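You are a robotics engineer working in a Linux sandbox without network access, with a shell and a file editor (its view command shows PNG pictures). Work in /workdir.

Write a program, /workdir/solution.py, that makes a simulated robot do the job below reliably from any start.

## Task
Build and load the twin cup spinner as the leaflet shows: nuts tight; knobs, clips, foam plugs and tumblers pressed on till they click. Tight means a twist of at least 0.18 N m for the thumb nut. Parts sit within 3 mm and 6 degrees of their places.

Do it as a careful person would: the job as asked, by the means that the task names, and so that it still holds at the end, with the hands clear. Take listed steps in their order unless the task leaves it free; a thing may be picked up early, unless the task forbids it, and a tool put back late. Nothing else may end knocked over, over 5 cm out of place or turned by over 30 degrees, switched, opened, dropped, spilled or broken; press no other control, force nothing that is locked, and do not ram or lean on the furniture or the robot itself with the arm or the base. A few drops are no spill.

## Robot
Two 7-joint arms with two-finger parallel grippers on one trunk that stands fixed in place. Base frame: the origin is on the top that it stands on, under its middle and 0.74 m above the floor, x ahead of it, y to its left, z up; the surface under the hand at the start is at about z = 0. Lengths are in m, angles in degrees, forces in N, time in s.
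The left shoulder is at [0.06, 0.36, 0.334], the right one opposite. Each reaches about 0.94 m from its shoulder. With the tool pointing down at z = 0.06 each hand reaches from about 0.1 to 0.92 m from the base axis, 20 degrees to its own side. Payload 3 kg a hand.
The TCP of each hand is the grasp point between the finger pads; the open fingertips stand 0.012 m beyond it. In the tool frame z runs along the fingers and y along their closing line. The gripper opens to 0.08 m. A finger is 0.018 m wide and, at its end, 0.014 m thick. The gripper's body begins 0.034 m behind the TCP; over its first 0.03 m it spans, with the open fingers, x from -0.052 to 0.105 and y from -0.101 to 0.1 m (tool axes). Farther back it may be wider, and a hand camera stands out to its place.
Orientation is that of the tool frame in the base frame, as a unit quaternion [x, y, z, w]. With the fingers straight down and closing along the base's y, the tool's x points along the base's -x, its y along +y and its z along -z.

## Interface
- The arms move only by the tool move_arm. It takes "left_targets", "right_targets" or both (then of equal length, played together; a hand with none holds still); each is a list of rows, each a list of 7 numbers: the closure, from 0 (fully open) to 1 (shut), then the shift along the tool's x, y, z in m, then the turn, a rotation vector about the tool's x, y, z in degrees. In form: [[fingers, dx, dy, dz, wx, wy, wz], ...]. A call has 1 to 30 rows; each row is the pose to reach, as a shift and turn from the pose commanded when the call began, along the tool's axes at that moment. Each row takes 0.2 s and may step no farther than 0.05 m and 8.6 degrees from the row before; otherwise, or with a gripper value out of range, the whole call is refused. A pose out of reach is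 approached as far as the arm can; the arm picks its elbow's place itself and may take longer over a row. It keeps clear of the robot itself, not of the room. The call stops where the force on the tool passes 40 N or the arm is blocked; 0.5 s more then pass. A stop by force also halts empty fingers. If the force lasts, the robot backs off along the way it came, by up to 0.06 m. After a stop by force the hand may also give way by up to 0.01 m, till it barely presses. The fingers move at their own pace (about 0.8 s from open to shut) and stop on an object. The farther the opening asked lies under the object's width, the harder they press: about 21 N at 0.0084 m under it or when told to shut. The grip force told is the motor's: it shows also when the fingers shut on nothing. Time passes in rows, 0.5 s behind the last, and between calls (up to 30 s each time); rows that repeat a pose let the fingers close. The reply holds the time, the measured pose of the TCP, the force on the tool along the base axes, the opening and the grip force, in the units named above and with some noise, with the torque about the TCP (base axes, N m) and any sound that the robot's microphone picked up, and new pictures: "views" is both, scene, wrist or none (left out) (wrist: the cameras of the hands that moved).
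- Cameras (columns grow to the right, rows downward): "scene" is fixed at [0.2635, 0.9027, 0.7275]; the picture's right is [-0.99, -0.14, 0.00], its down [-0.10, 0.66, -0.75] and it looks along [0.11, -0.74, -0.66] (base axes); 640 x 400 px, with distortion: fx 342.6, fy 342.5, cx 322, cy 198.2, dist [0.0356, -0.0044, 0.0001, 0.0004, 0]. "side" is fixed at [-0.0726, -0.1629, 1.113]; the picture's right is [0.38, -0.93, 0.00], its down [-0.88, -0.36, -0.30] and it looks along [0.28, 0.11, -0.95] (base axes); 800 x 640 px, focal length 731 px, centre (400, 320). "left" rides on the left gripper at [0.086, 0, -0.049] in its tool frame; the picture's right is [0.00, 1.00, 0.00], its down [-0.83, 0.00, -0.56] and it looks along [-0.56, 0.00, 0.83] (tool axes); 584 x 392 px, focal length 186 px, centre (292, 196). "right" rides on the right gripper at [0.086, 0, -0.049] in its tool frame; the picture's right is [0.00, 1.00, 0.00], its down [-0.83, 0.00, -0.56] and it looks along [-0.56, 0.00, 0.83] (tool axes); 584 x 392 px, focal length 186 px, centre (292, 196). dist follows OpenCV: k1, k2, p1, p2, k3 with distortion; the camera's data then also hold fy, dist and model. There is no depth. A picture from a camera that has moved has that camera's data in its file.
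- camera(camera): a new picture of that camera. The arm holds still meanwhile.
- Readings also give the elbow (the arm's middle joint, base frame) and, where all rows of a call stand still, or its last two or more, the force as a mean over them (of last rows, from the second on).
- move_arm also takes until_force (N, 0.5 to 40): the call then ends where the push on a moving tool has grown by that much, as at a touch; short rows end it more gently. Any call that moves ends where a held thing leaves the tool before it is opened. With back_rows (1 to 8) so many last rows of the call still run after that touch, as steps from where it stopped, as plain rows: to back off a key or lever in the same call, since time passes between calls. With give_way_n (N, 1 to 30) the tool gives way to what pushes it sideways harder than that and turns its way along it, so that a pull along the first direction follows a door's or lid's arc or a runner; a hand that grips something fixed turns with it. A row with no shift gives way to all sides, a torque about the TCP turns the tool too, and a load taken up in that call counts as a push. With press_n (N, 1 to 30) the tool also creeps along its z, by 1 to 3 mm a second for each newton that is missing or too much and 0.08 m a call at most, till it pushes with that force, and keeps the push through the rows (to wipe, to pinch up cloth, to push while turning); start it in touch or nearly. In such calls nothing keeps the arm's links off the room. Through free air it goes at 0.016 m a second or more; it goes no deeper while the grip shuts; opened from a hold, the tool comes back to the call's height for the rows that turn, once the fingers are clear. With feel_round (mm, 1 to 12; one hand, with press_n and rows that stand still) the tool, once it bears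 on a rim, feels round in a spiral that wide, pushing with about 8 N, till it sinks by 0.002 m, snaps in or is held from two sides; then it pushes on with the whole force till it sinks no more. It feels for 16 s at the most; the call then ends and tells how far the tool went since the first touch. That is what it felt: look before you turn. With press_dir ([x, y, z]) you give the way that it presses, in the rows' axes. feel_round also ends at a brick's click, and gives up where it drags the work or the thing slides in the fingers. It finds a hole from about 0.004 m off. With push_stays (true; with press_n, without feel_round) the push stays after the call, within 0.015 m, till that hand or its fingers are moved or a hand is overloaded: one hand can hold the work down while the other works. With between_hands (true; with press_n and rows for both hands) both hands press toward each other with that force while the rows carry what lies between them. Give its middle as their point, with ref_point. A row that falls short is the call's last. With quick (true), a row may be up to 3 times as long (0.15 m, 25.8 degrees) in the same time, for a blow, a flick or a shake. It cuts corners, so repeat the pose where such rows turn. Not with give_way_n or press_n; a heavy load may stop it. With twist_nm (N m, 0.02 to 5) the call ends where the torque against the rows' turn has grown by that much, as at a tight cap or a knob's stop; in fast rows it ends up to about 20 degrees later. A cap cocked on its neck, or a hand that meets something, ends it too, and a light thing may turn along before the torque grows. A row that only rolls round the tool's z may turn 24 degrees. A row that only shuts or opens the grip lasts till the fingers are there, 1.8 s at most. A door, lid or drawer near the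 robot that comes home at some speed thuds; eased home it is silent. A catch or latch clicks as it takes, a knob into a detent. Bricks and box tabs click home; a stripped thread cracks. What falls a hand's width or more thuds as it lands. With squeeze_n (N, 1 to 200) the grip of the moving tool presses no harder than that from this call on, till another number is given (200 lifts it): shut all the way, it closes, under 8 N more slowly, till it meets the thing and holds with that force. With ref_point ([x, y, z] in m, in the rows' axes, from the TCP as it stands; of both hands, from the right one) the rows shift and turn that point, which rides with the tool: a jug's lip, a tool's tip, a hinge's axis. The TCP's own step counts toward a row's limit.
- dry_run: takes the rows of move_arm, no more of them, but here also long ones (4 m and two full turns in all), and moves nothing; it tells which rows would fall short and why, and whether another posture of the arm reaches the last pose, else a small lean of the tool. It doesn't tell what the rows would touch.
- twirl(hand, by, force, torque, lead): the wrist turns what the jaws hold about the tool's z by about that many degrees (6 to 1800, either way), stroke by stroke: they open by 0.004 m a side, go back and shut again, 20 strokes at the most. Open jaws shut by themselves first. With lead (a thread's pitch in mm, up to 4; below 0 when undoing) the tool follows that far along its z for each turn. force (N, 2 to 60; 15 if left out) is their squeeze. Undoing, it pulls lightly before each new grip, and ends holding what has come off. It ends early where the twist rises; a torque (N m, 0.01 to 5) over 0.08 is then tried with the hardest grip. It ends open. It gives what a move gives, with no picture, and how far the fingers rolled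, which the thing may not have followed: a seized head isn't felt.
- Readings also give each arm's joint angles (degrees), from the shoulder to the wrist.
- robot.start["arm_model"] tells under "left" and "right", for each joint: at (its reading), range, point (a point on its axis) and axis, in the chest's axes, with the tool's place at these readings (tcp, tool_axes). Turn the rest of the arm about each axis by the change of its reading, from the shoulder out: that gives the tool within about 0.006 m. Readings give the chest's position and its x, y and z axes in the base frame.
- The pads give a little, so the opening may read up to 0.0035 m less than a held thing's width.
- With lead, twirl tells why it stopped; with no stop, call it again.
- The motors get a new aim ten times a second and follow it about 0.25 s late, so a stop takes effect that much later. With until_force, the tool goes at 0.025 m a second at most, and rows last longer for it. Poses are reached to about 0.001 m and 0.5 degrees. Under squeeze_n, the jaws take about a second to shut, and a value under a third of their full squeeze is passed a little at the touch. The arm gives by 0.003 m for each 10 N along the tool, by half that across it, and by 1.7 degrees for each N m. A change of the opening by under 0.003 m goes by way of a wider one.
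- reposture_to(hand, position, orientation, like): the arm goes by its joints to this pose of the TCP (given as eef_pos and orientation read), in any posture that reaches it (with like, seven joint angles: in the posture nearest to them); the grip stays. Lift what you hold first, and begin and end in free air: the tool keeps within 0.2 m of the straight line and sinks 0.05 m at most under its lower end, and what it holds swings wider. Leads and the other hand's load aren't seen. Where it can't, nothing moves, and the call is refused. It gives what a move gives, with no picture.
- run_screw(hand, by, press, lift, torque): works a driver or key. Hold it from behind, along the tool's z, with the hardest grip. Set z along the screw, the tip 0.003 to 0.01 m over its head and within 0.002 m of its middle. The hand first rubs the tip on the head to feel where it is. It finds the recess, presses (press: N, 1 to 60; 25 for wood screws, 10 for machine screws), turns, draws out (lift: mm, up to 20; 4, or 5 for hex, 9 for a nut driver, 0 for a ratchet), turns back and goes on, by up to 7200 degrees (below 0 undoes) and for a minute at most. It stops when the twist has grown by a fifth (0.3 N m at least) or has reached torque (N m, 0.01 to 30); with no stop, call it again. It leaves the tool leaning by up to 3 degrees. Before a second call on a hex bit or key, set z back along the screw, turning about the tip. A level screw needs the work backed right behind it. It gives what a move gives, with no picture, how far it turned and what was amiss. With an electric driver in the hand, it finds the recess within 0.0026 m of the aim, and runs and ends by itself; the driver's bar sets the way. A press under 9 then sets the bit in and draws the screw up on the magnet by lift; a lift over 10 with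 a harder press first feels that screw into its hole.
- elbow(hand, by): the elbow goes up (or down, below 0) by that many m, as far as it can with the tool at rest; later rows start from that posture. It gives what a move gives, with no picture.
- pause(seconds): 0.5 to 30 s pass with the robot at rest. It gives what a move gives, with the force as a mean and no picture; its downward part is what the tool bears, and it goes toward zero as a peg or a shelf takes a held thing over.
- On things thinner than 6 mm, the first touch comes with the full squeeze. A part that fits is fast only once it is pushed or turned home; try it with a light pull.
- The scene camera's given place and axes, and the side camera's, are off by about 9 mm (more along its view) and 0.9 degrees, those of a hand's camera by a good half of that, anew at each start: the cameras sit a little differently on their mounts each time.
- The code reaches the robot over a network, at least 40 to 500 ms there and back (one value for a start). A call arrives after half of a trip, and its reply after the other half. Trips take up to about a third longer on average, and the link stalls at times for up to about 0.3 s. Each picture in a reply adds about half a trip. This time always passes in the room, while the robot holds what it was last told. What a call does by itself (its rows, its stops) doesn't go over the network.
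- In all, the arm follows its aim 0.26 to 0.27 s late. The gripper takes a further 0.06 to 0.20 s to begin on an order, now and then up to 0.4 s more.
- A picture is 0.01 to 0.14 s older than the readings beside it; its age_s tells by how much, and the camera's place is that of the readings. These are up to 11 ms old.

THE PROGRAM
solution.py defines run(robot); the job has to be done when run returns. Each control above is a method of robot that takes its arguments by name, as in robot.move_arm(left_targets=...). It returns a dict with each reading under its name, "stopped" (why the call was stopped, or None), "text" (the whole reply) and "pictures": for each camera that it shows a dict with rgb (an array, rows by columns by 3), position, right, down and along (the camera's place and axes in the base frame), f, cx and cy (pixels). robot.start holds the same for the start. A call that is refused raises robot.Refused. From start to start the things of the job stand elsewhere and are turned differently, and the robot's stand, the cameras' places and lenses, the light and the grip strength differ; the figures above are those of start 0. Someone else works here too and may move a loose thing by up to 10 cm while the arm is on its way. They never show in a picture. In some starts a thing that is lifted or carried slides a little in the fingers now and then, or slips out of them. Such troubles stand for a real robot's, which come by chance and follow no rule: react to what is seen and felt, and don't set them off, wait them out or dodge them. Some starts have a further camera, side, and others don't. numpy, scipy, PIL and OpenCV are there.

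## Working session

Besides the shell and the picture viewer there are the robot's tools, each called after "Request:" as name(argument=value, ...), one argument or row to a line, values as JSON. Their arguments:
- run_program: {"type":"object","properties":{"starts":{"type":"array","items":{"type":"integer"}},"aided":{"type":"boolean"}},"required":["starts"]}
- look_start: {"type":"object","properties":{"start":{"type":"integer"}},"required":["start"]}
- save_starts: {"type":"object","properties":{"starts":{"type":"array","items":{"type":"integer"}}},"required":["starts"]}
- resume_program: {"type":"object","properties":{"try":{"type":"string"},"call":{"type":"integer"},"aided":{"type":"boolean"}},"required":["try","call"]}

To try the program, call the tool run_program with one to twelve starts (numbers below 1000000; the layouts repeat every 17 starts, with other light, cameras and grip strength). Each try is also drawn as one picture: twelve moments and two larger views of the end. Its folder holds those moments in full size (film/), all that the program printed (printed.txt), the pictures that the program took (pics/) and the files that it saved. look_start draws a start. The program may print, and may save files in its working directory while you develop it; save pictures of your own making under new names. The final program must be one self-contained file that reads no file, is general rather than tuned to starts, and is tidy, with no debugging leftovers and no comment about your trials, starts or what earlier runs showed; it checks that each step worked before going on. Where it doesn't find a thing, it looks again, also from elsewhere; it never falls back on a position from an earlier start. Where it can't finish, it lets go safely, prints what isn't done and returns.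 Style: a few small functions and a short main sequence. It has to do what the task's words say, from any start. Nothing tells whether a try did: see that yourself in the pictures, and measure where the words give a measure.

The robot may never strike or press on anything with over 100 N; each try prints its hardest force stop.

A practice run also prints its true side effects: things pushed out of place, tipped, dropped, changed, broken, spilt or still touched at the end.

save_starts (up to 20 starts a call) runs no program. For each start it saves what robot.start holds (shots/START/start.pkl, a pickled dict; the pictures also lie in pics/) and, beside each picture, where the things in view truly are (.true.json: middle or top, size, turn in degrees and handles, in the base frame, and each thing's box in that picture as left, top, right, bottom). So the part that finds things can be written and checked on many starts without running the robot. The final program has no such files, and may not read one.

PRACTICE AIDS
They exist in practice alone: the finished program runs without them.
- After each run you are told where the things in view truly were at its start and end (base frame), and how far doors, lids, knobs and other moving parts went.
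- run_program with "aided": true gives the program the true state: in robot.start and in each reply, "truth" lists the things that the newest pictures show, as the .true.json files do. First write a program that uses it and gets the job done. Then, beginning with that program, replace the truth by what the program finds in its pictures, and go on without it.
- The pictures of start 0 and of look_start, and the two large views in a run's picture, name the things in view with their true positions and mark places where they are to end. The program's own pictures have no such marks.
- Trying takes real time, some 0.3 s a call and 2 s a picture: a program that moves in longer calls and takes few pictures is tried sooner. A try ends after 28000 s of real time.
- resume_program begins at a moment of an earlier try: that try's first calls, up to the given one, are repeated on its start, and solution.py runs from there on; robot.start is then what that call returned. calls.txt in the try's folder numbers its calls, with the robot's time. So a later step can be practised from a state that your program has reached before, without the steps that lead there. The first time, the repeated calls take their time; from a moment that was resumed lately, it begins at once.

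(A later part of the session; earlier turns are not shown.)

```bash
cd /workdir; cat src/70_survey.py; cat dev/wrap.py; cat dev/build.sh dev/lg.sh
```

```text
# ---------------------------------------------------------------- looking round

AROUND = [(0, 0, 270, 0, 0), (-110, 50, 250, -20, 0), (70, -100, 250, 0, -20), (70, 110, 250, 0, 20),
          (-80, -110, 270, 0, 0), (150, 0, 290, 30, 0), (0, 200, 300, 0, 30), (0, -200, 300, 0, -30)]


def look(arm):
    return Picture(arm, arm.cell.robot.camera(camera=arm.name)['pictures'][arm.name])


def view(arms, eye, target):
    """A picture of a target from this eye, by whichever of the arms gets there best; None if none does."""
    sight = unit(target - eye)
    camera = axes_pose(eye, unit(np.cross(sight, Y + 0.01)), sight)
    tools = np.array([camera @ pose(turn=roll * Z) @ inv(pose(CAMERA[:3, 3], -22 * Y)) for roll in range(0, 360, 20)])
    options = [(arm, *arm.best_posture(tools)) for arm in arms if not arm.load]
    for arm, _, posture, tool in sorted(options, key=lambda o: o[1] + distance_in_joints(o[0].other.posture, o[0].other.home)):
        if posture is not None:
            try:
                arm.go(posture, tool)
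                return look(arm)
            except Trouble as trouble:
                print('Looking from elsewhere:', trouble)
    return None


def views(arms, centre, stations, count):
    """So many pictures from stations round a centre, each given by the eye's offset and the target's."""
    pictures = (view(arms, centre + station[:3], centre + (*station[3:], 0)) for station in np.array(stations, float))
    found = list(itertools.islice(filter(None, pictures), count))
    if not found:
        raise Trouble('no camera gets there')
    return found


def block(name, x, y, top):
    return Thing(name, Shape(Solid(x, y, (0, top))), pose())


def edge_response(pictures, lines, along):
    """How plainly each line (a row of points on the bench) shows as an edge."""
    total, count, points = 0, 20, lines.reshape(-1, 3)
    for picture in pictures:
        seen = picture.shows(points) & (norm(points - picture.camera[:3, 3], axis=1) < 850)
        pixels = picture.project(points)
        response = -(picture.sample(picture.grain, pixels) * facing(unit(picture.project(points + along) - pixels))).real
        total, count = (a + b.reshape(len(lines), -1).sum(1) for a, b in ((total, response * seen), (count, seen)))
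    return total / count


def find_walls(cell, pictures):
    """Takes a wall to stand behind the bench's far edge and beside its right one; near by, where no edge shows."""
    middle = cell.plate.pose[:3, 3] * (1, 1, 0)
    for name, outward, along, span, offsets in (('back', X, Y, (220, 700), np.r_[-600:-230:15, 230:600:15]),
                                                ('side', -Y, X, (430, 800), np.r_[-300:330:15])):
        distances = np.arange(*span, 2.0)
        response = edge_response(pictures, middle + distances[:, None, None] * outward + offsets[:, None] * along, along)
        distance = distances[response.argmax()] if response.max() > 0.15 else span[0]
        cell.room[name] = Thing('wall', WALL, axes_pose(middle + distance * outward, outward, Z))


def find_plate(cell):
    """Looks the bench over from high up and returns the pictures once they show the plate."""
    pictures = []
    for x, y in ((330, 0), (330, 300), (480, -150)):
        for arm, side in zip(cell.arms, (100, -330)):
            pictures += filter(None, [view([arm], np.array([x, y + side, 420.0]), np.array([x + 20, y + side, 0.0]))])
        found = search(PLATE, Overhead(pictures, (0, -900), (800, 700), 6), [], least=0.2) if pictures else []
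        if found:
            cell.plate.pose = found[0].pose
            return pictures
    raise Trouble('the plate was not found')


def calibrate(cell, pictures):
    """Finds the cameras' mounts and the plate's pose together, and settles which end of the plate is which."""
    trials = []
    for start in (cell.plate.pose, cell.plate.pose @ pose(turn=180 * Z)):
        cell.plate.pose = start
        for arm in cell.arms:
            arm.mount = CAMERA
        found = fit(cell.plate, pictures, (8, 8, 0, 0, 0, 4), reaches=(10, 7, 5, 3, 2, 1.5, 1.5), calibrate=cell.arms)
        trials.append((found, cell.plate.pose, [arm.mount for arm in cell.arms]))
    found, cell.plate.pose, mounts = max(trials, key=lambda trial: trial[0])
    for arm, mount in zip(cell.arms, mounts):
        arm.mount = mount
    if found < 0.3:
        raise Trouble('the plate does not match its model')


def find_leaflet(cell, pictures):
    middle, rests = cell.plate.pose[:2, 3], [pose(turn=yaw * Z) @ LEAN for yaw in (-4, 0, 4)]
    found = search(LEAFLET, Overhead(pictures, middle + (0, -300), middle + (400, 300), 5), [cell.plate], 1, rests, 0)
    if not found:
        raise Trouble('the leaflet was not found')
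    cell.room['leaflet'] = Thing('leaflet', LEAFLET_STAND, found[0].pose)


def find_parts(cell, overheads):
    """Looks in views from above for the parts that are astray, standing as they come."""
    for name in SEARCH_ORDER:
        kind, wanted = KINDS[name], [part for part in cell.parts if part.astray and part.name == name]
        known, found, span = cell.standing(), [], 0 if kind.folds == ROUND else 360 // kind.folds
        for overhead in overheads if wanted else ():
            found += search(kind.shape, overhead, known + found, len(wanted), kind.rests[:1], span, 0.6 * kind.likeness)
            if sum(match.score > 0.8 * kind.likeness for match in found) >= len(wanted):
                overheads = sorted(overheads, key=lambda other: other is not overhead)
                break
        for part, match in zip(wanted, sorted(found, key=lambda match: -match.score)):
            part.pose, part.astray = match.pose, False


def scan_sides(cell, shift=0):
    """Views from above of the bench on either side of the plate."""
    overheads = []
    for side in (1, -1):
        centre = np.array([360 + shift, cell.plate.pose[1, 3] + 370 * side, 0])
        stations = np.array([(0, -170, 265, 0, -40), (-20, -20, 335, 0, 0), (-130, 30, 290, -140, 0),
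                             (90, 50, 280, 60, 0), (190, -30, 290, 190, 0), (-90, 60, 280, -70, 0)]) * (1, side, 1, 1, side)
        overheads.append(Overhead(views(cell.arms, centre, stations, 5), (40, centre[1] - 290), (740, centre[1] + 290)))
    return overheads


def survey(cell):
    """Finds the plate, the walls, the leaflet and all the parts."""
    cell.room = {'unseen': block('unseen', (100, 2000), 2000, 135), 'leaflet': block('leaflet', (400, 2000), 2000, 280),
                 'back': block('wall', (680, 2000), 2000, 2000), 'side': block('wall', 2000, (-2000, -530), 2000)}
    cell.choose_homes()
    pictures = find_plate(cell)
    x, y = cell.plate.pose[:2, 3]
    find_walls(cell, pictures)
    pictures += views(cell.arms, np.array([x, y, 0]), [(0, dy, 380, 0, -450) for dy in (-60, 40, -160, 140)], 1)
    find_walls(cell, pictures)
    cell.room['leaflet'] = block('leaflet', (x + 200, 2000), (y - 300, y + 300), 270)
    stations = np.array([(-30, 60, 260, 0, 0), (50, -100, 240, 0, 0), (-80, 200, 240, 0, 50), (0, 280, 260, 0, 60),
                         (-60, -40, 300, 0, 0), (40, 140, 300, 0, 0)])
    close = [picture for arm, side in zip(cell.arms, (1, -1))
             for picture in views([arm], np.array([x, y, 0]), stations * (1, side, 1, 1, side), 3)]
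    calibrate(cell, close)
    find_leaflet(cell, close)
    cell.parts = [Part(name) for name, _ in leaflet_steps()]
    for shift in (0, -50):
        overheads = scan_sides(cell, shift)
        pictures += [picture for overhead in overheads for picture in overhead.pictures]
        find_walls(cell, pictures)
        find_parts(cell, overheads + [Overhead(close, (60, y - 200), (740, y + 200))])
        if not any(part.astray for part in cell.parts):
            break
    else:
        raise Trouble('not found: ' + ', '.join(part.name for part in cell.parts if part.astray))
    first, second = (part.pose for part in cell.parts if 'arm' in part.name)
    cell.room['rack'] = Thing('rack', RACK, pose((second - first)[:3, 3] / 2 - first[2, 3] * Z) @ first)
    del cell.room['unseen']
    cell.choose_homes()


def guesses(part, overhead, known):
    """Poses that a stray part may be near, each with whether it would lie flat on the bench or the plate there."""
    kind, across = part.kind, unit(np.cross(part.pose[:3, np.argmax(part.shape.size)], Z + 0.01 * X))
    for rest, height in itertools.product(kind.rests, (0, 7)):
        span = 0 if kind.folds == ROUND and abs(rest[2, 2]) > 0.9 else 360
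        for place in overhead.places(kind.shape, raised(rest, height), span, 5):
            if not overlap(Thing(part.name, kind.shape, raised(place, 4)), known):
                yield place, True
    for drop, tilt in itertools.product(range(-8, 90, 8), (0, -12, 12, -24, 24)):
        below = raised(turn_about(part.centre, tilt * across) @ part.pose, -drop)
        if apply(below, kind.shape.skin)[:, 2].min() > -5:
            places = overhead.places(kind.shape, pose(-below[:3, 3] * (1, 1, 0)) @ below, 0, 4)
            for place in [below] * (not tilt) + [place for place in places if norm((place - below)[:2, 3]) < 90][:1]:
                yield place, False


def find_stray(cell, part, overhead):
    """The likeness and the pose of the best match for a part that may lie in any way; plain poses are preferred."""
    known, matches = cell.standing(cell.room['rack']), [(0, None)]
    twins = [other for other in known if other.name == part.name]
    for place, flat in guesses(part, overhead, known):
        thing = Thing(part.name, part.shape, place)
        for play, handicap in ((ON_BENCH, 0), ((8, 8, 8, 0, 0, 8), 0.04), ((4, 4, 4, 8, 8, 4), 0.08))[not flat:]:
            fit(thing, overhead.pictures, play, known, (5, 3, 2))
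            score = likeness(thing, overhead.pictures, known) or 0
            if apply(thing.pose, part.shape.skin)[:, 2].min() > -3 and not overlap(thing, twins):
                matches.append((score - handicap, thing.pose))
            if score < 0.25 * part.kind.likeness:
                break
    return max(matches, key=lambda match: match[0])


def find_moved_plate(cell, overhead):
    """The likeness and the pose of the best match for the plate, which is taken not to have turned end for end."""
    for match in search(PLATE, overhead, []):
        half_turn = 180 * Z * (match.pose[:3, 0] @ cell.plate.pose[:3, 0] < 0)
        match.pose = match.pose @ pose(turn=half_turn)
        return fit(match, overhead.pictures, hiders=cell.plate.riders), match.pose
    return 0, None


def seek(cell, thing):
    """Finds a thing that has been moved or dropped: near where it last was, or else anywhere on the bench."""
    centre, plate = thing.centre * (1, 1, 0), thing is cell.plate
    cell.room['unseen'] = block('unseen', centre[0] + np.array([-200, 200]), centre[1] + np.array([-200, 200]), 135)
    try:
        for wide in (False, True):
            overheads = scan_sides(cell) if wide else [
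                Overhead(views(cell.arms, centre, AROUND, 4), centre[:2] - 280, centre[:2] + 280, 6 if plate else 3)]
            score, place = max((find_moved_plate(cell, overhead) if plate else find_stray(cell, thing, overhead)
                                for overhead in overheads), key=lambda match: match[0])
            if score > 0.55 * thing.kind.likeness:
                thing.pose, thing.astray = place, False
                return
    finally:
        del cell.room['unseen']
    raise Trouble(f'the {thing.name} is lost')


# ================= development wrapper =================
import pickle, time, traceback, builtins, glob, resource
np.set_printoptions(precision=1, suppress=True, linewidth=200, legacy='1.25')
G = globals(); LOG = open('log.txt', 'w'); LOOKS = []; S = dict(calls=0, cell=None, step=0, troubles=[], truth=None)
def log(*a): builtins.print('%d %.0f' % (S['calls'], S['cell'].reading['clock'] if S['cell'] else 0), *a, file=LOG, flush=True)
def print(*a):
    log('PRINT', *a); S['troubles'].append('%d@%d ' % (S['step'], S['calls']) + ' '.join(map(str, a))[:150].replace('Trying again: the ', ''))
class Proxy:
    def __init__(s, r): s.r = r; s.start = r.start; s.Refused = r.Refused
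    def __getattr__(s, n):
        def f(**k):
            out = getattr(s.r, n)(**k); S['calls'] += 1; S['truth'] = out.get('truth') or S['truth']
            h = re.findall('heard:.*', out.get('text', ''))
            if h or out.get('stopped'): log('  ~', n, *h, str(out.get('stopped'))[:110])
            if S.get('verbose') and n == 'move_arm' and 'press_n' in k:
                hand = 'left' if 'left_targets' in k else 'right'; rows = k[hand + '_targets']
                R = S['cell'].plate.pose; log('    >', len(rows), 'turn %.0f' % norm(rows[-1][4:]), 'at', apply(inv(R), 1000 * np.array(out[hand + '_eef_pos']))[0], 'F', np.array(out[hand + '_force']) @ R[:3, :3], 'T', (100 * np.array(out[hand + '_torque']) @ R[:3, :3]).round())
            return out
        return f
def wrap(name, before=None, after=None):
    f = G[name]
    def g(*a, **k):
        c = before(*a, **k) if before else None
        try: out = f(*a, **k)
        except Trouble:
            if after and name in ('spot', 'locate_plate'): after(c, None, *a, **k)
            raise
        if after: after(c, out, *a, **k)
        return out
    G[name] = g
def dd(a, b): return '[%.1f %.1f %.1f/%.1f]' % (*(b - a)[:3, 3], turn_of(b @ inv(a))[2])
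def tl(T): return int(round(np.degrees(np.arccos(np.clip(-T[2, 2], -1, 1))))) * (1 if T[2, 0] > 0 else -1)
def true_err(p):
    n = dict(arm='collar', plate='base plate').get(p.name.split()[-1], p.name.split()[-1]); c = p.centre
    t = [1000 * np.array(t['centre']) - c for t in S['truth'] or [] if n in t['name']]
    return 'true[%.1f %.1f %.1f]' % tuple(min(t, key=norm)) if t and min(map(norm, t)) < 110 else ''
def a_look(c, p, arm):
    cell = arm.cell; LOOKS.append(dict(call=S['calls'], arm=arm.name, tool=arm.pose, gap=arm.gap, mount=arm.mount, q=arm.posture, plate=cell.plate.pose, load=arm.load and arm.load.name, hold=arm.hold,
        parts=[(t.name, t.pose, t.place is not None, t.astray, t is arm.load) for t in cell.parts]))
wrap('look', None, a_look)
def a_spot(c, o, cell, part, pic, *a):
    s = likeness(S['seen'], [pic], others(cell, part)); log('  spot', part.name, dd(c, part.pose), 'like', s and round(s, 2), 'fit', dd(c, S['seen'].pose), true_err(part))
wrap('spot', lambda cell, part, *a: part.pose, a_spot)
wrap('locate_plate', lambda cell, *a: cell.plate.pose, lambda c, o, cell, *a: log('  plate', dd(c, cell.plate.pose), 'fit', dd(c, S['seen'].pose), 'found %.2f' % S['found'], true_err(cell.plate)))
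def a_fit(c, o, thing, *a, **k): S['found'] = o; S['fit'] = (c, thing.pose)
wrap('refit', None, lambda c, o, *a: S.update(seen=o[1]))
wrap('fit', lambda thing, *a, **k: thing.pose, a_fit)
def a_hold(c, o, arm, pic):
    pts, fa = arm.imprint; m = lambda h: (pic.sample(pic.grain, pic.project(apply(pic.tool @ h, pts))) * fa).real.sum() / (len(pts) + 5)
    log('  hold %d %.2f gap %.1f' % (len(pts), m(arm.hold), arm.gap), true_err(arm.load))
    if not np.allclose(c, arm.hold): M = arm.hold @ inv(c); print('slid', arm.load.name, M[:3, 3], turn_of(M)[1].round(1), 'was %.2f' % m(c))
wrap('check_hold', lambda arm, pic: arm.hold, a_hold)
wrap('likeness', None, lambda c, o, t, *a: S.update(like=(o, t.pose)))
wrap('seated', None, lambda c, o, cell, p, pic: log('  seated', o, p.name, dd(p.pose, S['like'][1]), misfit(p, p.pose, S['like'][1]), S['like'][0] and round(S['like'][0], 2), true_err(p)))
def a_push(c, o, arm, d, f, seat, **k):
    e = (seat - arm.pose)[:3, 3]; R = S['cell'].plate.pose[:3, :3]
    log('  push', f, k or '', 'left %.1f' % (e @ d), 'side', (e - d * (e @ d)) @ R, 'F', arm.read('force') @ R, 'T', (100 * arm.read('torque') @ R).round(), 'CLICK' if o else '')
wrap('push', None, a_push)
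def wy(w): return '%s %s cost %d tilt %d gap %d width %d at %s' % (w.part.name, w.arm.name, w.cost, tl(w.path[0]), w.gap, w.grasp.width, w.grasp.tool[:3, 3])
wrap('take', lambda cell, w: log('take', wy(w)), lambda c, o, cell, w: log('  taken gap %.1f' % w.arm.gap, 'grip', w.arm.read('grasp_force'), 'F', w.arm.read('force'), 'slid', (w.arm.hold @ w.grasp.tool)[:3, 3]))
wrap('mount', lambda cell, w, *a: log('mount', wy(w)), lambda c, o, cell, w, *a: log('  mounted'))
wrap('push_on', lambda cell, w, s: log('push_on', wy(w), 'short %.1f' % s))
wrap('square_up', lambda cell, p: log('square_up'))
wrap('find_stray', None, lambda c, o, cell, p, *a: log('  stray %.2f' % o[0], o[1] is not None and (apply(o[1], p.shape.centre)[0], turn_of(o[1]))))
wrap('wriggle', lambda *a: S.update(verbose=1), lambda *a: S.update(verbose=0))
wrap('set_down', lambda cell, w: log('set_down', wy(w), w.place[:3, 3]))
wrap('plan_strokes', None, lambda c, o, *a: log('strokes', wy(o[0]), 'sweep', o[1]))
wrap('regrip', None, lambda c, o, arm, *a: LOG.write('[0.0 %.1f F%.0f]' % (arm.gap, norm(arm.read('force')))))
wrap('cinch', lambda *a: S['calls'], lambda c, o, arm, *a: log('  cinch', o, S['calls'] - c, arm.read('torque')[2].round(2).item(), 'F', arm.read('force'), arm.posture.round()))
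wrap('seek', lambda cell, p: log('seek', p.name, p.centre), lambda c, o, cell, p: log('  found', p.centre, turn_of(p.pose), true_err(p)))
wrap('find_walls', None, lambda c, o, cell, *a: log('walls', cell.room['back'].pose[0, 3].round(), cell.room['side'].pose[1, 3].round()))
wrap('find_plate', None, lambda c, o, cell: log('plate', cell.plate.pose[:2, 3], turn_of(cell.plate.pose), true_err(cell.plate)))
wrap('calibrate', None, lambda c, o, cell, p: log('calibrated', len(p), cell.plate.pose[:3, 3], turn_of(cell.plate.pose), true_err(cell.plate), *[np.r_[(inv(CAMERA) @ a.mount)[:3, 3], turn_of(inv(CAMERA) @ a.mount)] for a in cell.arms]))
wrap('search', None, lambda c, o, shape, *a, **k: o and log('<%s %s>' % (next((n for n, v in KINDS.items() if v.shape is shape), ''), ' '.join('%.2f' % t.score for t in o))))
wrap('drag_plate', lambda cell, w, stud, goal: log('drag', wy(w), dd(cell.plate.pose, goal)))
_slide = Arm.slide
def slide(arm, tool, *a, **k):
    q0, t0 = arm.posture, arm.pose
    try: return _slide(arm, tool, *a, **k)
    except Trouble as t:
        if 'short' in str(t):
            st = inv(arm.pose) @ tool; txt = arm.cell.robot.dry_run(**{arm.name + '_targets': [[arm.closure, *(st[:3, 3] / 1000), *turn_of(st)]]})['text']
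            log('  SHORT by', (tool - arm.pose)[:3, 3], turn_of(st), 'of', (tool - t0)[:3, 3], 'q', q0.round(), arm.posture.round(), 'F', arm.read('force'), re.sub(r'.*?\(row', '', txt)[:110])
        raise
Arm.slide = slide
def state(cell):
    return dict(calls=S['calls'], step=S['step'], clock=cell.reading['clock'], start={k: v for k, v in S['start'].items() if k not in ('pictures', 'truth')}, plate=cell.plate.pose,
        room={k: (t.name, t.pose) for k, t in cell.room.items()}, parts=[(p.name, p.pose, p.place, p.astray) for p in cell.parts], arms=[(a.mount, a.home, a.closure, a.posture) for a in cell.arms])
def b_persist(cell, action, *a):
    if action.__name__ == 'install': S['step'] += 1
    pickle.dump(state(cell), open('state_%02d%s.pkl' % (S['step'], 't' if action.__name__ == 'tighten' else ''), 'wb')); pickle.dump(LOOKS, open('looks.pkl', 'wb'))
    log('== step', S['step'], action.__name__, a[0] if a and isinstance(a[0], str) else '', 'cpu %.0f' % time.process_time())
    if S['step'] > STOP: raise KeyboardInterrupt
wrap('persist', b_persist)
def restore(cell, st):
    cell.plate.pose = st['plate']; shapes = dict(wall=Shape(Solid((8, 2000), 2000, (0, 2000))), leaflet=LEAFLET_STAND, rack=RACK)
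    cell.room = {k: Thing(n, shapes[n], p) for k, (n, p) in st['room'].items()}; cell.parts = [Part(p[0]) for p in st['parts']]
    for p, (_, *v) in zip(cell.parts, st['parts']): p.pose, p.place, p.astray = v
    cell.plate.riders = [p for p in cell.parts if p.place is not None]
    for a, v in zip(cell.arms, st['arms']): a.mount, a.home, a.closure = v[:3]
import fcntl, ctypes, gc
def gated(f):
    def g(*a):
        for k in itertools.cycle(range(4)):
            lock = open('/tmp/slot%d' % k, 'w')
            try: fcntl.flock(lock, fcntl.LOCK_EX | fcntl.LOCK_NB); break
            except OSError: lock.close(); __import__('select').select([], [], [], 0.3)
        try: return f(*a)
        finally: gc.collect(); ctypes.CDLL('libc.so.6').malloc_trim(0); lock.close()
    return g
survey, seek = gated(survey), gated(seek)
final_run = run
def run(robot):
    proxy = Proxy(robot); S['start'] = robot.start; init = Cell.__init__
    if RESUME and robot.start['clock'] > 5:
        st = pickle.load(open('/workdir/runs/%s/state_%s.pkl' % RESUME, 'rb')); S['start'] = st['start']; proxy.start = {**st['start'], **robot.start}
        builtins.print('resumed, posture off by', [abs(v[3] - robot.start[h + '_joint angles']).max().round() for v, h in zip(st['arms'], ('left', 'right')) if len(v) > 3])
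        skip = max(st['step'] - 1, 0); S['calls'], S['step'] = st['calls'], skip; steps = leaflet_steps()
        def resumed(cell):
            restore(cell, st); G['leaflet_steps'] = lambda: steps
            if RESUME[1].endswith('t'):
                S['step'] += 1; persist(cell, tighten, min((p for p in cell.parts if p.place is not None), key=lambda p: norm((p.place - steps[skip][1])[:3, 3]))); del steps[0]
            del steps[:skip]
        G['survey'] = resumed; G['leaflet_steps'] = lambda: steps
        if st['step']: G['make_room'] = lambda *a: None
    def cell_init(s, r): init(s, r); S['cell'] = s
    Cell.__init__ = cell_init
    try: final_run(proxy)
    except KeyboardInterrupt: pass
    except Exception: log(traceback.format_exc()); builtins.print(traceback.format_exc()[-500:])
    pickle.dump(LOOKS, open('looks.pkl', 'wb'))
    builtins.print('step', S['step'], 'cpu %.0f' % time.process_time(), 'MB %d' % (resource.getrusage(0).ru_maxrss / 1e3), '|', ' | '.join(S['troubles'])[-700:])
#!/bin/bash
# build.sh [stop step] [run state]  -> dev solution.py ; build.sh final -> plain
cd /workdir; cat src/*.py > solution.py
if [ "$1" != final ]; then
  echo "STOP = ${1:-99}" >> solution.py
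  if [ -n "$2" ]; then echo "RESUME = ('$2', '$3')" >> solution.py; python -c "
import pickle; s=pickle.load(open('runs/$2/state_$3.pkl','rb')); print('call', s['calls'], s['clock'])"; else echo "RESUME = None" >> solution.py; fi
  cat dev/wrap.py $EXTRA >> solution.py
fi
python -m py_compile solution.py
#!/bin/bash
# lg.sh run from to [grep -v pattern]
awk -v a=$2 -v b=$3 '{n=$1+0; if (n==0) n=last; last=n; if (n>=a && n<=b) print}' /workdir/runs/$1/log.txt | grep -v -E "${4:-^$}" | sed -E 's/ +/ /g; s/\[ /[/g; s/ \]/]/g; s/(\[[-0-9.]+ [0-9.]+ F[0-9]+\]){12}(\[.*\])((\[[-0-9.]+ [0-9.]+ F[0-9]+\]){6})/...\3/' | cut -c1-${W:-190}
```

```bash
cd /workdir; ls runs | tail -15; grep -n "== step 7" -A60 runs/036_start54/log.txt | cut -c1-170 | sed -E 's/ +/ /g' | tail -75; cat dev/sh.py
```

```text
034_start48
034_start50
035_start6
036_start51
036_start52
036_start53
036_start54
036_start57
036_start58
036_start59
036_start61
036_start62
036_start63
036_start64
036_start66
150:540 1164 == step 7 install knob cpu 93
151-542 1167 take knob right cost 15 tilt 0 gap 37 width 21 at [ 0. 0. 22.]
152-549 1184 spot knob [0.3 -0.0 0.0/0.1] like 0.95 fit [0.6 -0.1 -0.1/0.1] true[-0.2 0.4 0.0]
153-551 1189 spot knob [-0.2 -0.2 0.0/-0.1] like 0.94 fit [-0.5 -0.3 -0.4/-0.1] true[0.1 0.6 0.0]
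154-555 1194 taken gap 20.7 grip 44.8 F [-0.3 -0.2 -0.2] slid [ 0.3 0. -0.4]
155-555 1194 mount knob right cost 9 tilt 0 gap 28 width 21 at [ 0. 0. 22.]
156-556 1194 ~ reposture_to heard: thud stopped (right hand): the held thing left the tool; the commanded pose is now the measured one
157-556 1195 PRINT Trying again: the right arm stopped: stopped (right hand): the held thing left the tool; the commanded pose is now the measured one
158-557 1196 seek knob [424.1 -41.3 158.1]
159-565 1205 stray 0.94 (array([255.5, 100. , 9. ]), array([ 0. , 0. , -0.2]))
160-565 1205 found [255.5 100. 9. ] [ 0. 0. -0.2] true[0.5 -1.0 0.0]
161-565 1205 take knob right cost 0 tilt 0 gap 37 width 21 at [ 0. 0. 22.]
162-568 1221 spot knob [-0.6 -0.2 0.0/0.1] like 0.95 fit [-1.1 -0.3 -0.1/0.1] true[1.1 -0.9 0.0]
163-570 1226 spot knob [0.3 -0.3 0.0/-0.4] like 0.94 fit [0.5 -0.6 -0.1/-0.7] true[0.8 -0.6 0.0]
164-574 1231 taken gap 21.0 grip 45.1 F [ 0.8 -0.3 0.2] slid [0.6 0. 0.3]
165-574 1231 mount knob right cost 9 tilt 0 gap 28 width 21 at [ 0. 0. 22.]
166-576 1233 hold 21 0.79 gap 21.0 true[0.6 -0.1 0.1]
167-576 1233 plate [-0.2 0.0 0.0/0.0] fit [-0.4 0.1 -0.3/0.0] found 0.71 true[-0.4 -0.3 0.0]
168-578 1236 hold 21 0.76 gap 21.0 true[0.1 0.1 -0.4]
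169-578 1236 plate [-0.1 -0.0 0.0/-0.0] fit [-0.2 -0.1 -0.1/-0.1] found 0.68 true[-0.3 -0.3 0.0]
170-580 1238 hold 21 0.67 gap 21.0 true[0.1 -0.7 0.2]
171-580 1238 plate [-0.2 -0.0 0.0/-0.1] fit [-0.4 -0.0 -0.1/-0.1] found 0.67 true[-0.1 -0.3 0.0]
172-589 1250 push 4 left 9.7 side [ 0.2 -0.2 0. ] F [ 1.1 -0.4 3.1] T [-1. -2. -1.] 
173-590 1253 push 12 left 9.5 side [ 0.6 -1. 0. ] F [ 0.3 -0.9 12.1] T [-2. -5. 1.] 
174-591 1270 push 12 {'feel_round': 4} left 9.7 side [ 0.9 -2.6 0. ] F [-0.7 -0.2 6.7] T [-5. 5. 0.] 
175-592 1271 push 24 left 9.3 side [ 1.9 -4.1 0. ] F [ 1.4 -2.2 23.3] T [-12. -5. 0.] 
176-592 1271 PRINT Trying again: the knob did not go home
177-597 1276 mount knob right cost 3 tilt 0 gap 29 width 22 at [ 0.6 0. 22.3]
178-599 1278 hold 21 0.79 gap 20.4 true[0.1 0.3 0.0]
179-599 1278 plate [0.1 0.1 0.0/0.1] fit [0.2 0.2 0.0/0.2] found 0.73 true[-0.2 -0.4 0.0]
180-601 1281 hold 21 0.73 gap 20.4 true[0.0 0.4 -0.1]
181-601 1281 plate [0.0 -0.1 0.0/0.0] fit [0.1 -0.1 0.1/0.1] found 0.72 true[-0.2 -0.3 0.0]
182-603 1283 hold 21 0.63 gap 20.4 true[1.0 0.5 -0.1]
183-603 1283 plate [-0.1 -0.0 0.0/0.0] fit [-0.1 -0.1 0.4/0.0] found 0.70 true[-0.2 -0.3 0.0]
184-605 1290 push 4 left 9.5 side [ 0.1 -0.2 0. ] F [-0.1 0.4 5.8] T [-1. 1. -3.] 
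185-606 1292 push 12 left 9.5 side [ 0.4 -1.1 0. ] F [-0.1 -1.2 11.6] T [-3. -1. 3.] 
186-607 1309 push 12 {'feel_round': 4} left 9.4 side [ 2.1 -0.9 0. ] F [ 1.8 -0.8 8.2] T [-1. -4. 2.] 
187-609 1312 push 24 left 7.0 side [ 5.3 -5.4 0. ] F [-1.8 4.8 24.7] T [ 3. -10. -1.] 
188-609 1312 PRINT Trying again: the knob did not go home
189-614 1316 SHORT by [2. 2.6 3.4] [ 0.1 0.8 -0. ] of [-5.7 -5.3 6. ] q [ 34. 7. 2. 148. -1. 24. -155.] [ 34. 5. 2. 149. 0. 27. -156.] F [-0
190-614 1316 PRINT Trying again: the right arm fell short
191-617 1319 set_down knob right cost 4 tilt 0 gap 29 width 22 at [ 0.6 0. 22.3] [330. 60. 0.]
192-619 1321 hold 21 0.78 gap 19.9 true[0.1 0.3 0.0]
193-619 1321 PRINT slid knob [-0.8 0. -1.8] -0.0 was 0.51
194-621 1327 hold 21 0.77 gap 19.9 true[-0.2 -0.0 0.1]
195-623 1328 hold 21 0.70 gap 19.9 true[0.4 0.8 -0.7]
196-625 1333 push 4 left 1.7 side [1. 1.7 0. ] F [-0. 0.7 2.8] T [ 1. -2. 2.] 
197-628 1337 take knob right cost -1 tilt 0 gap 37 width 21 at [ 0. 0. 22.]
198-631 1345 spot knob [-1.9 1.1 0.0/-0.2] like 0.96 fit [-1.9 1.1 -0.1/-0.2] true[-0.1 -1.1 -0.0]
199-633 1350 spot knob [0.0 -0.1 0.0/-0.4] like 0.95 fit [0.0 -0.3 -0.1/-0.8] true[-0.1 -1.0 -0.0]
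200-637 1354 taken gap 21.0 grip 44.8 F [ 0.1 0.4 -0.9] slid [-0.1 0. 0.1]
201-637 1354 mount knob right cost 9 tilt 0 gap 28 width 21 at [ 0. 0. 22.]
202-639 1356 hold 23 0.73 gap 21.0 true[-0.7 -1.0 -0.0]
203-639 1356 plate [0.1 0.0 0.0/-0.0] fit [0.2 0.1 -0.3/-0.0] found 0.66 true[-0.3 -0.3 0.0]
204-641 1358 hold 23 0.73 gap 21.0 true[-0.1 -1.2 0.1]
205-641 1358 plate [-0.2 0.0 0.0/0.0] fit [-0.3 0.0 -0.4/0.0] found 0.63 true[-0.1 -0.3 0.0]
206-643 1360 hold 23 0.59 gap 21.0 true[-0.0 -1.3 0.0]
207-643 1360 plate [-0.0 0.1 0.0/0.0] fit [-0.1 0.1 0.1/0.0] found 0.64 true[-0.1 -0.4 0.0]
208-645 1367 push 4 left 9.8 side [ 0.7 -0.2 0. ] F [-0.9 -0.3 3.6] T [-1. 1. -1.] 
209-646 1369 push 12 left 9.6 side [ 0.7 -0.7 0. ] F [ 0.1 -0.8 11.6] T [ 1. -2. 1.] 
210-647 1386 push 12 {'feel_round': 4} left 9.5 side [ 1. -1.7 0. ] F [-1.6 -2.7 7.6] T [-3. 1. -5.] 
"""sh.py run mode calls... : pictures with the load (mode l), a named part, or all (a) drawn"""
exec(open('/workdir/dev/off.py').read())
P,arms,L=run_looks(sys.argv[1]); mode=sys.argv[2]; ims=[]
for c in map(int,sys.argv[3:]):
    c=min(L,key=lambda k:abs(k-c)); l=L[c]; p=P[c]; parts=parts_of(l)
    for q in parts:
        if q.held: q.pose=p.tool@l['hold']
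    if mode=='l' and l['load']: im=draw(p,[q for q in parts if q.held],crop=70,size=400)
    elif mode in 'rl': im=(255*(p.rgb/255.)**.75).astype('u1')
    elif mode=='a': im=draw(p,[q for q in parts if not q.astray]+[Thing('p',PLATE,l['plate'])],1.4)
    else: im=draw(p,[min([q for q in parts if mode in q.name],key=lambda q:norm(q.centre-p.tool[:3,3]))],crop=90,size=400)
    im=np.ascontiguousarray(im); cv2.putText(im,'%d %s'%(c,l['arm'][0]),(3,14),0,.5,(255,255,0),1); ims.append(im)
mont(ims,'/workdir/v/a.png',dict(r=3,a=2).get(mode,4))
```

```bash
cd /workdir; python dev/sh.py 036_start54 r 549 551 553 568 570 572; ls runs/036_start54 runs/036_start54/film | head -60; cat runs/036_start54/printed.txt | tail -30 | cut -c1-250
```

```text
runs/036_start54:
calls.txt
film
film.png
log.txt
looks.pkl
pics
printed.txt
solution.py
state_00.pkl
state_01.pkl
state_02.pkl
state_03.pkl
state_04.pkl
state_04t.pkl
state_05.pkl
state_05t.pkl
state_06.pkl
state_06t.pkl
state_07.pkl

runs/036_start54/film:
00_0s.png
01_39s.png
02_112s.png
03_158s.png
04_225s.png
05_350s.png
06_481s.png
07_741s.png
08_868s.png
09_1016s.png
10_1253s.png
11_1456s.png
step 7 cpu 122 MB 349 | 7@556 right arm stopped: stopped (right hand): the held thing left the tool; the commanded pose is now the measured one | 7@592 knob did not go home | 7@609 knob did not go home | 7@614 right arm fell short | 7@619 slid knob [
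```

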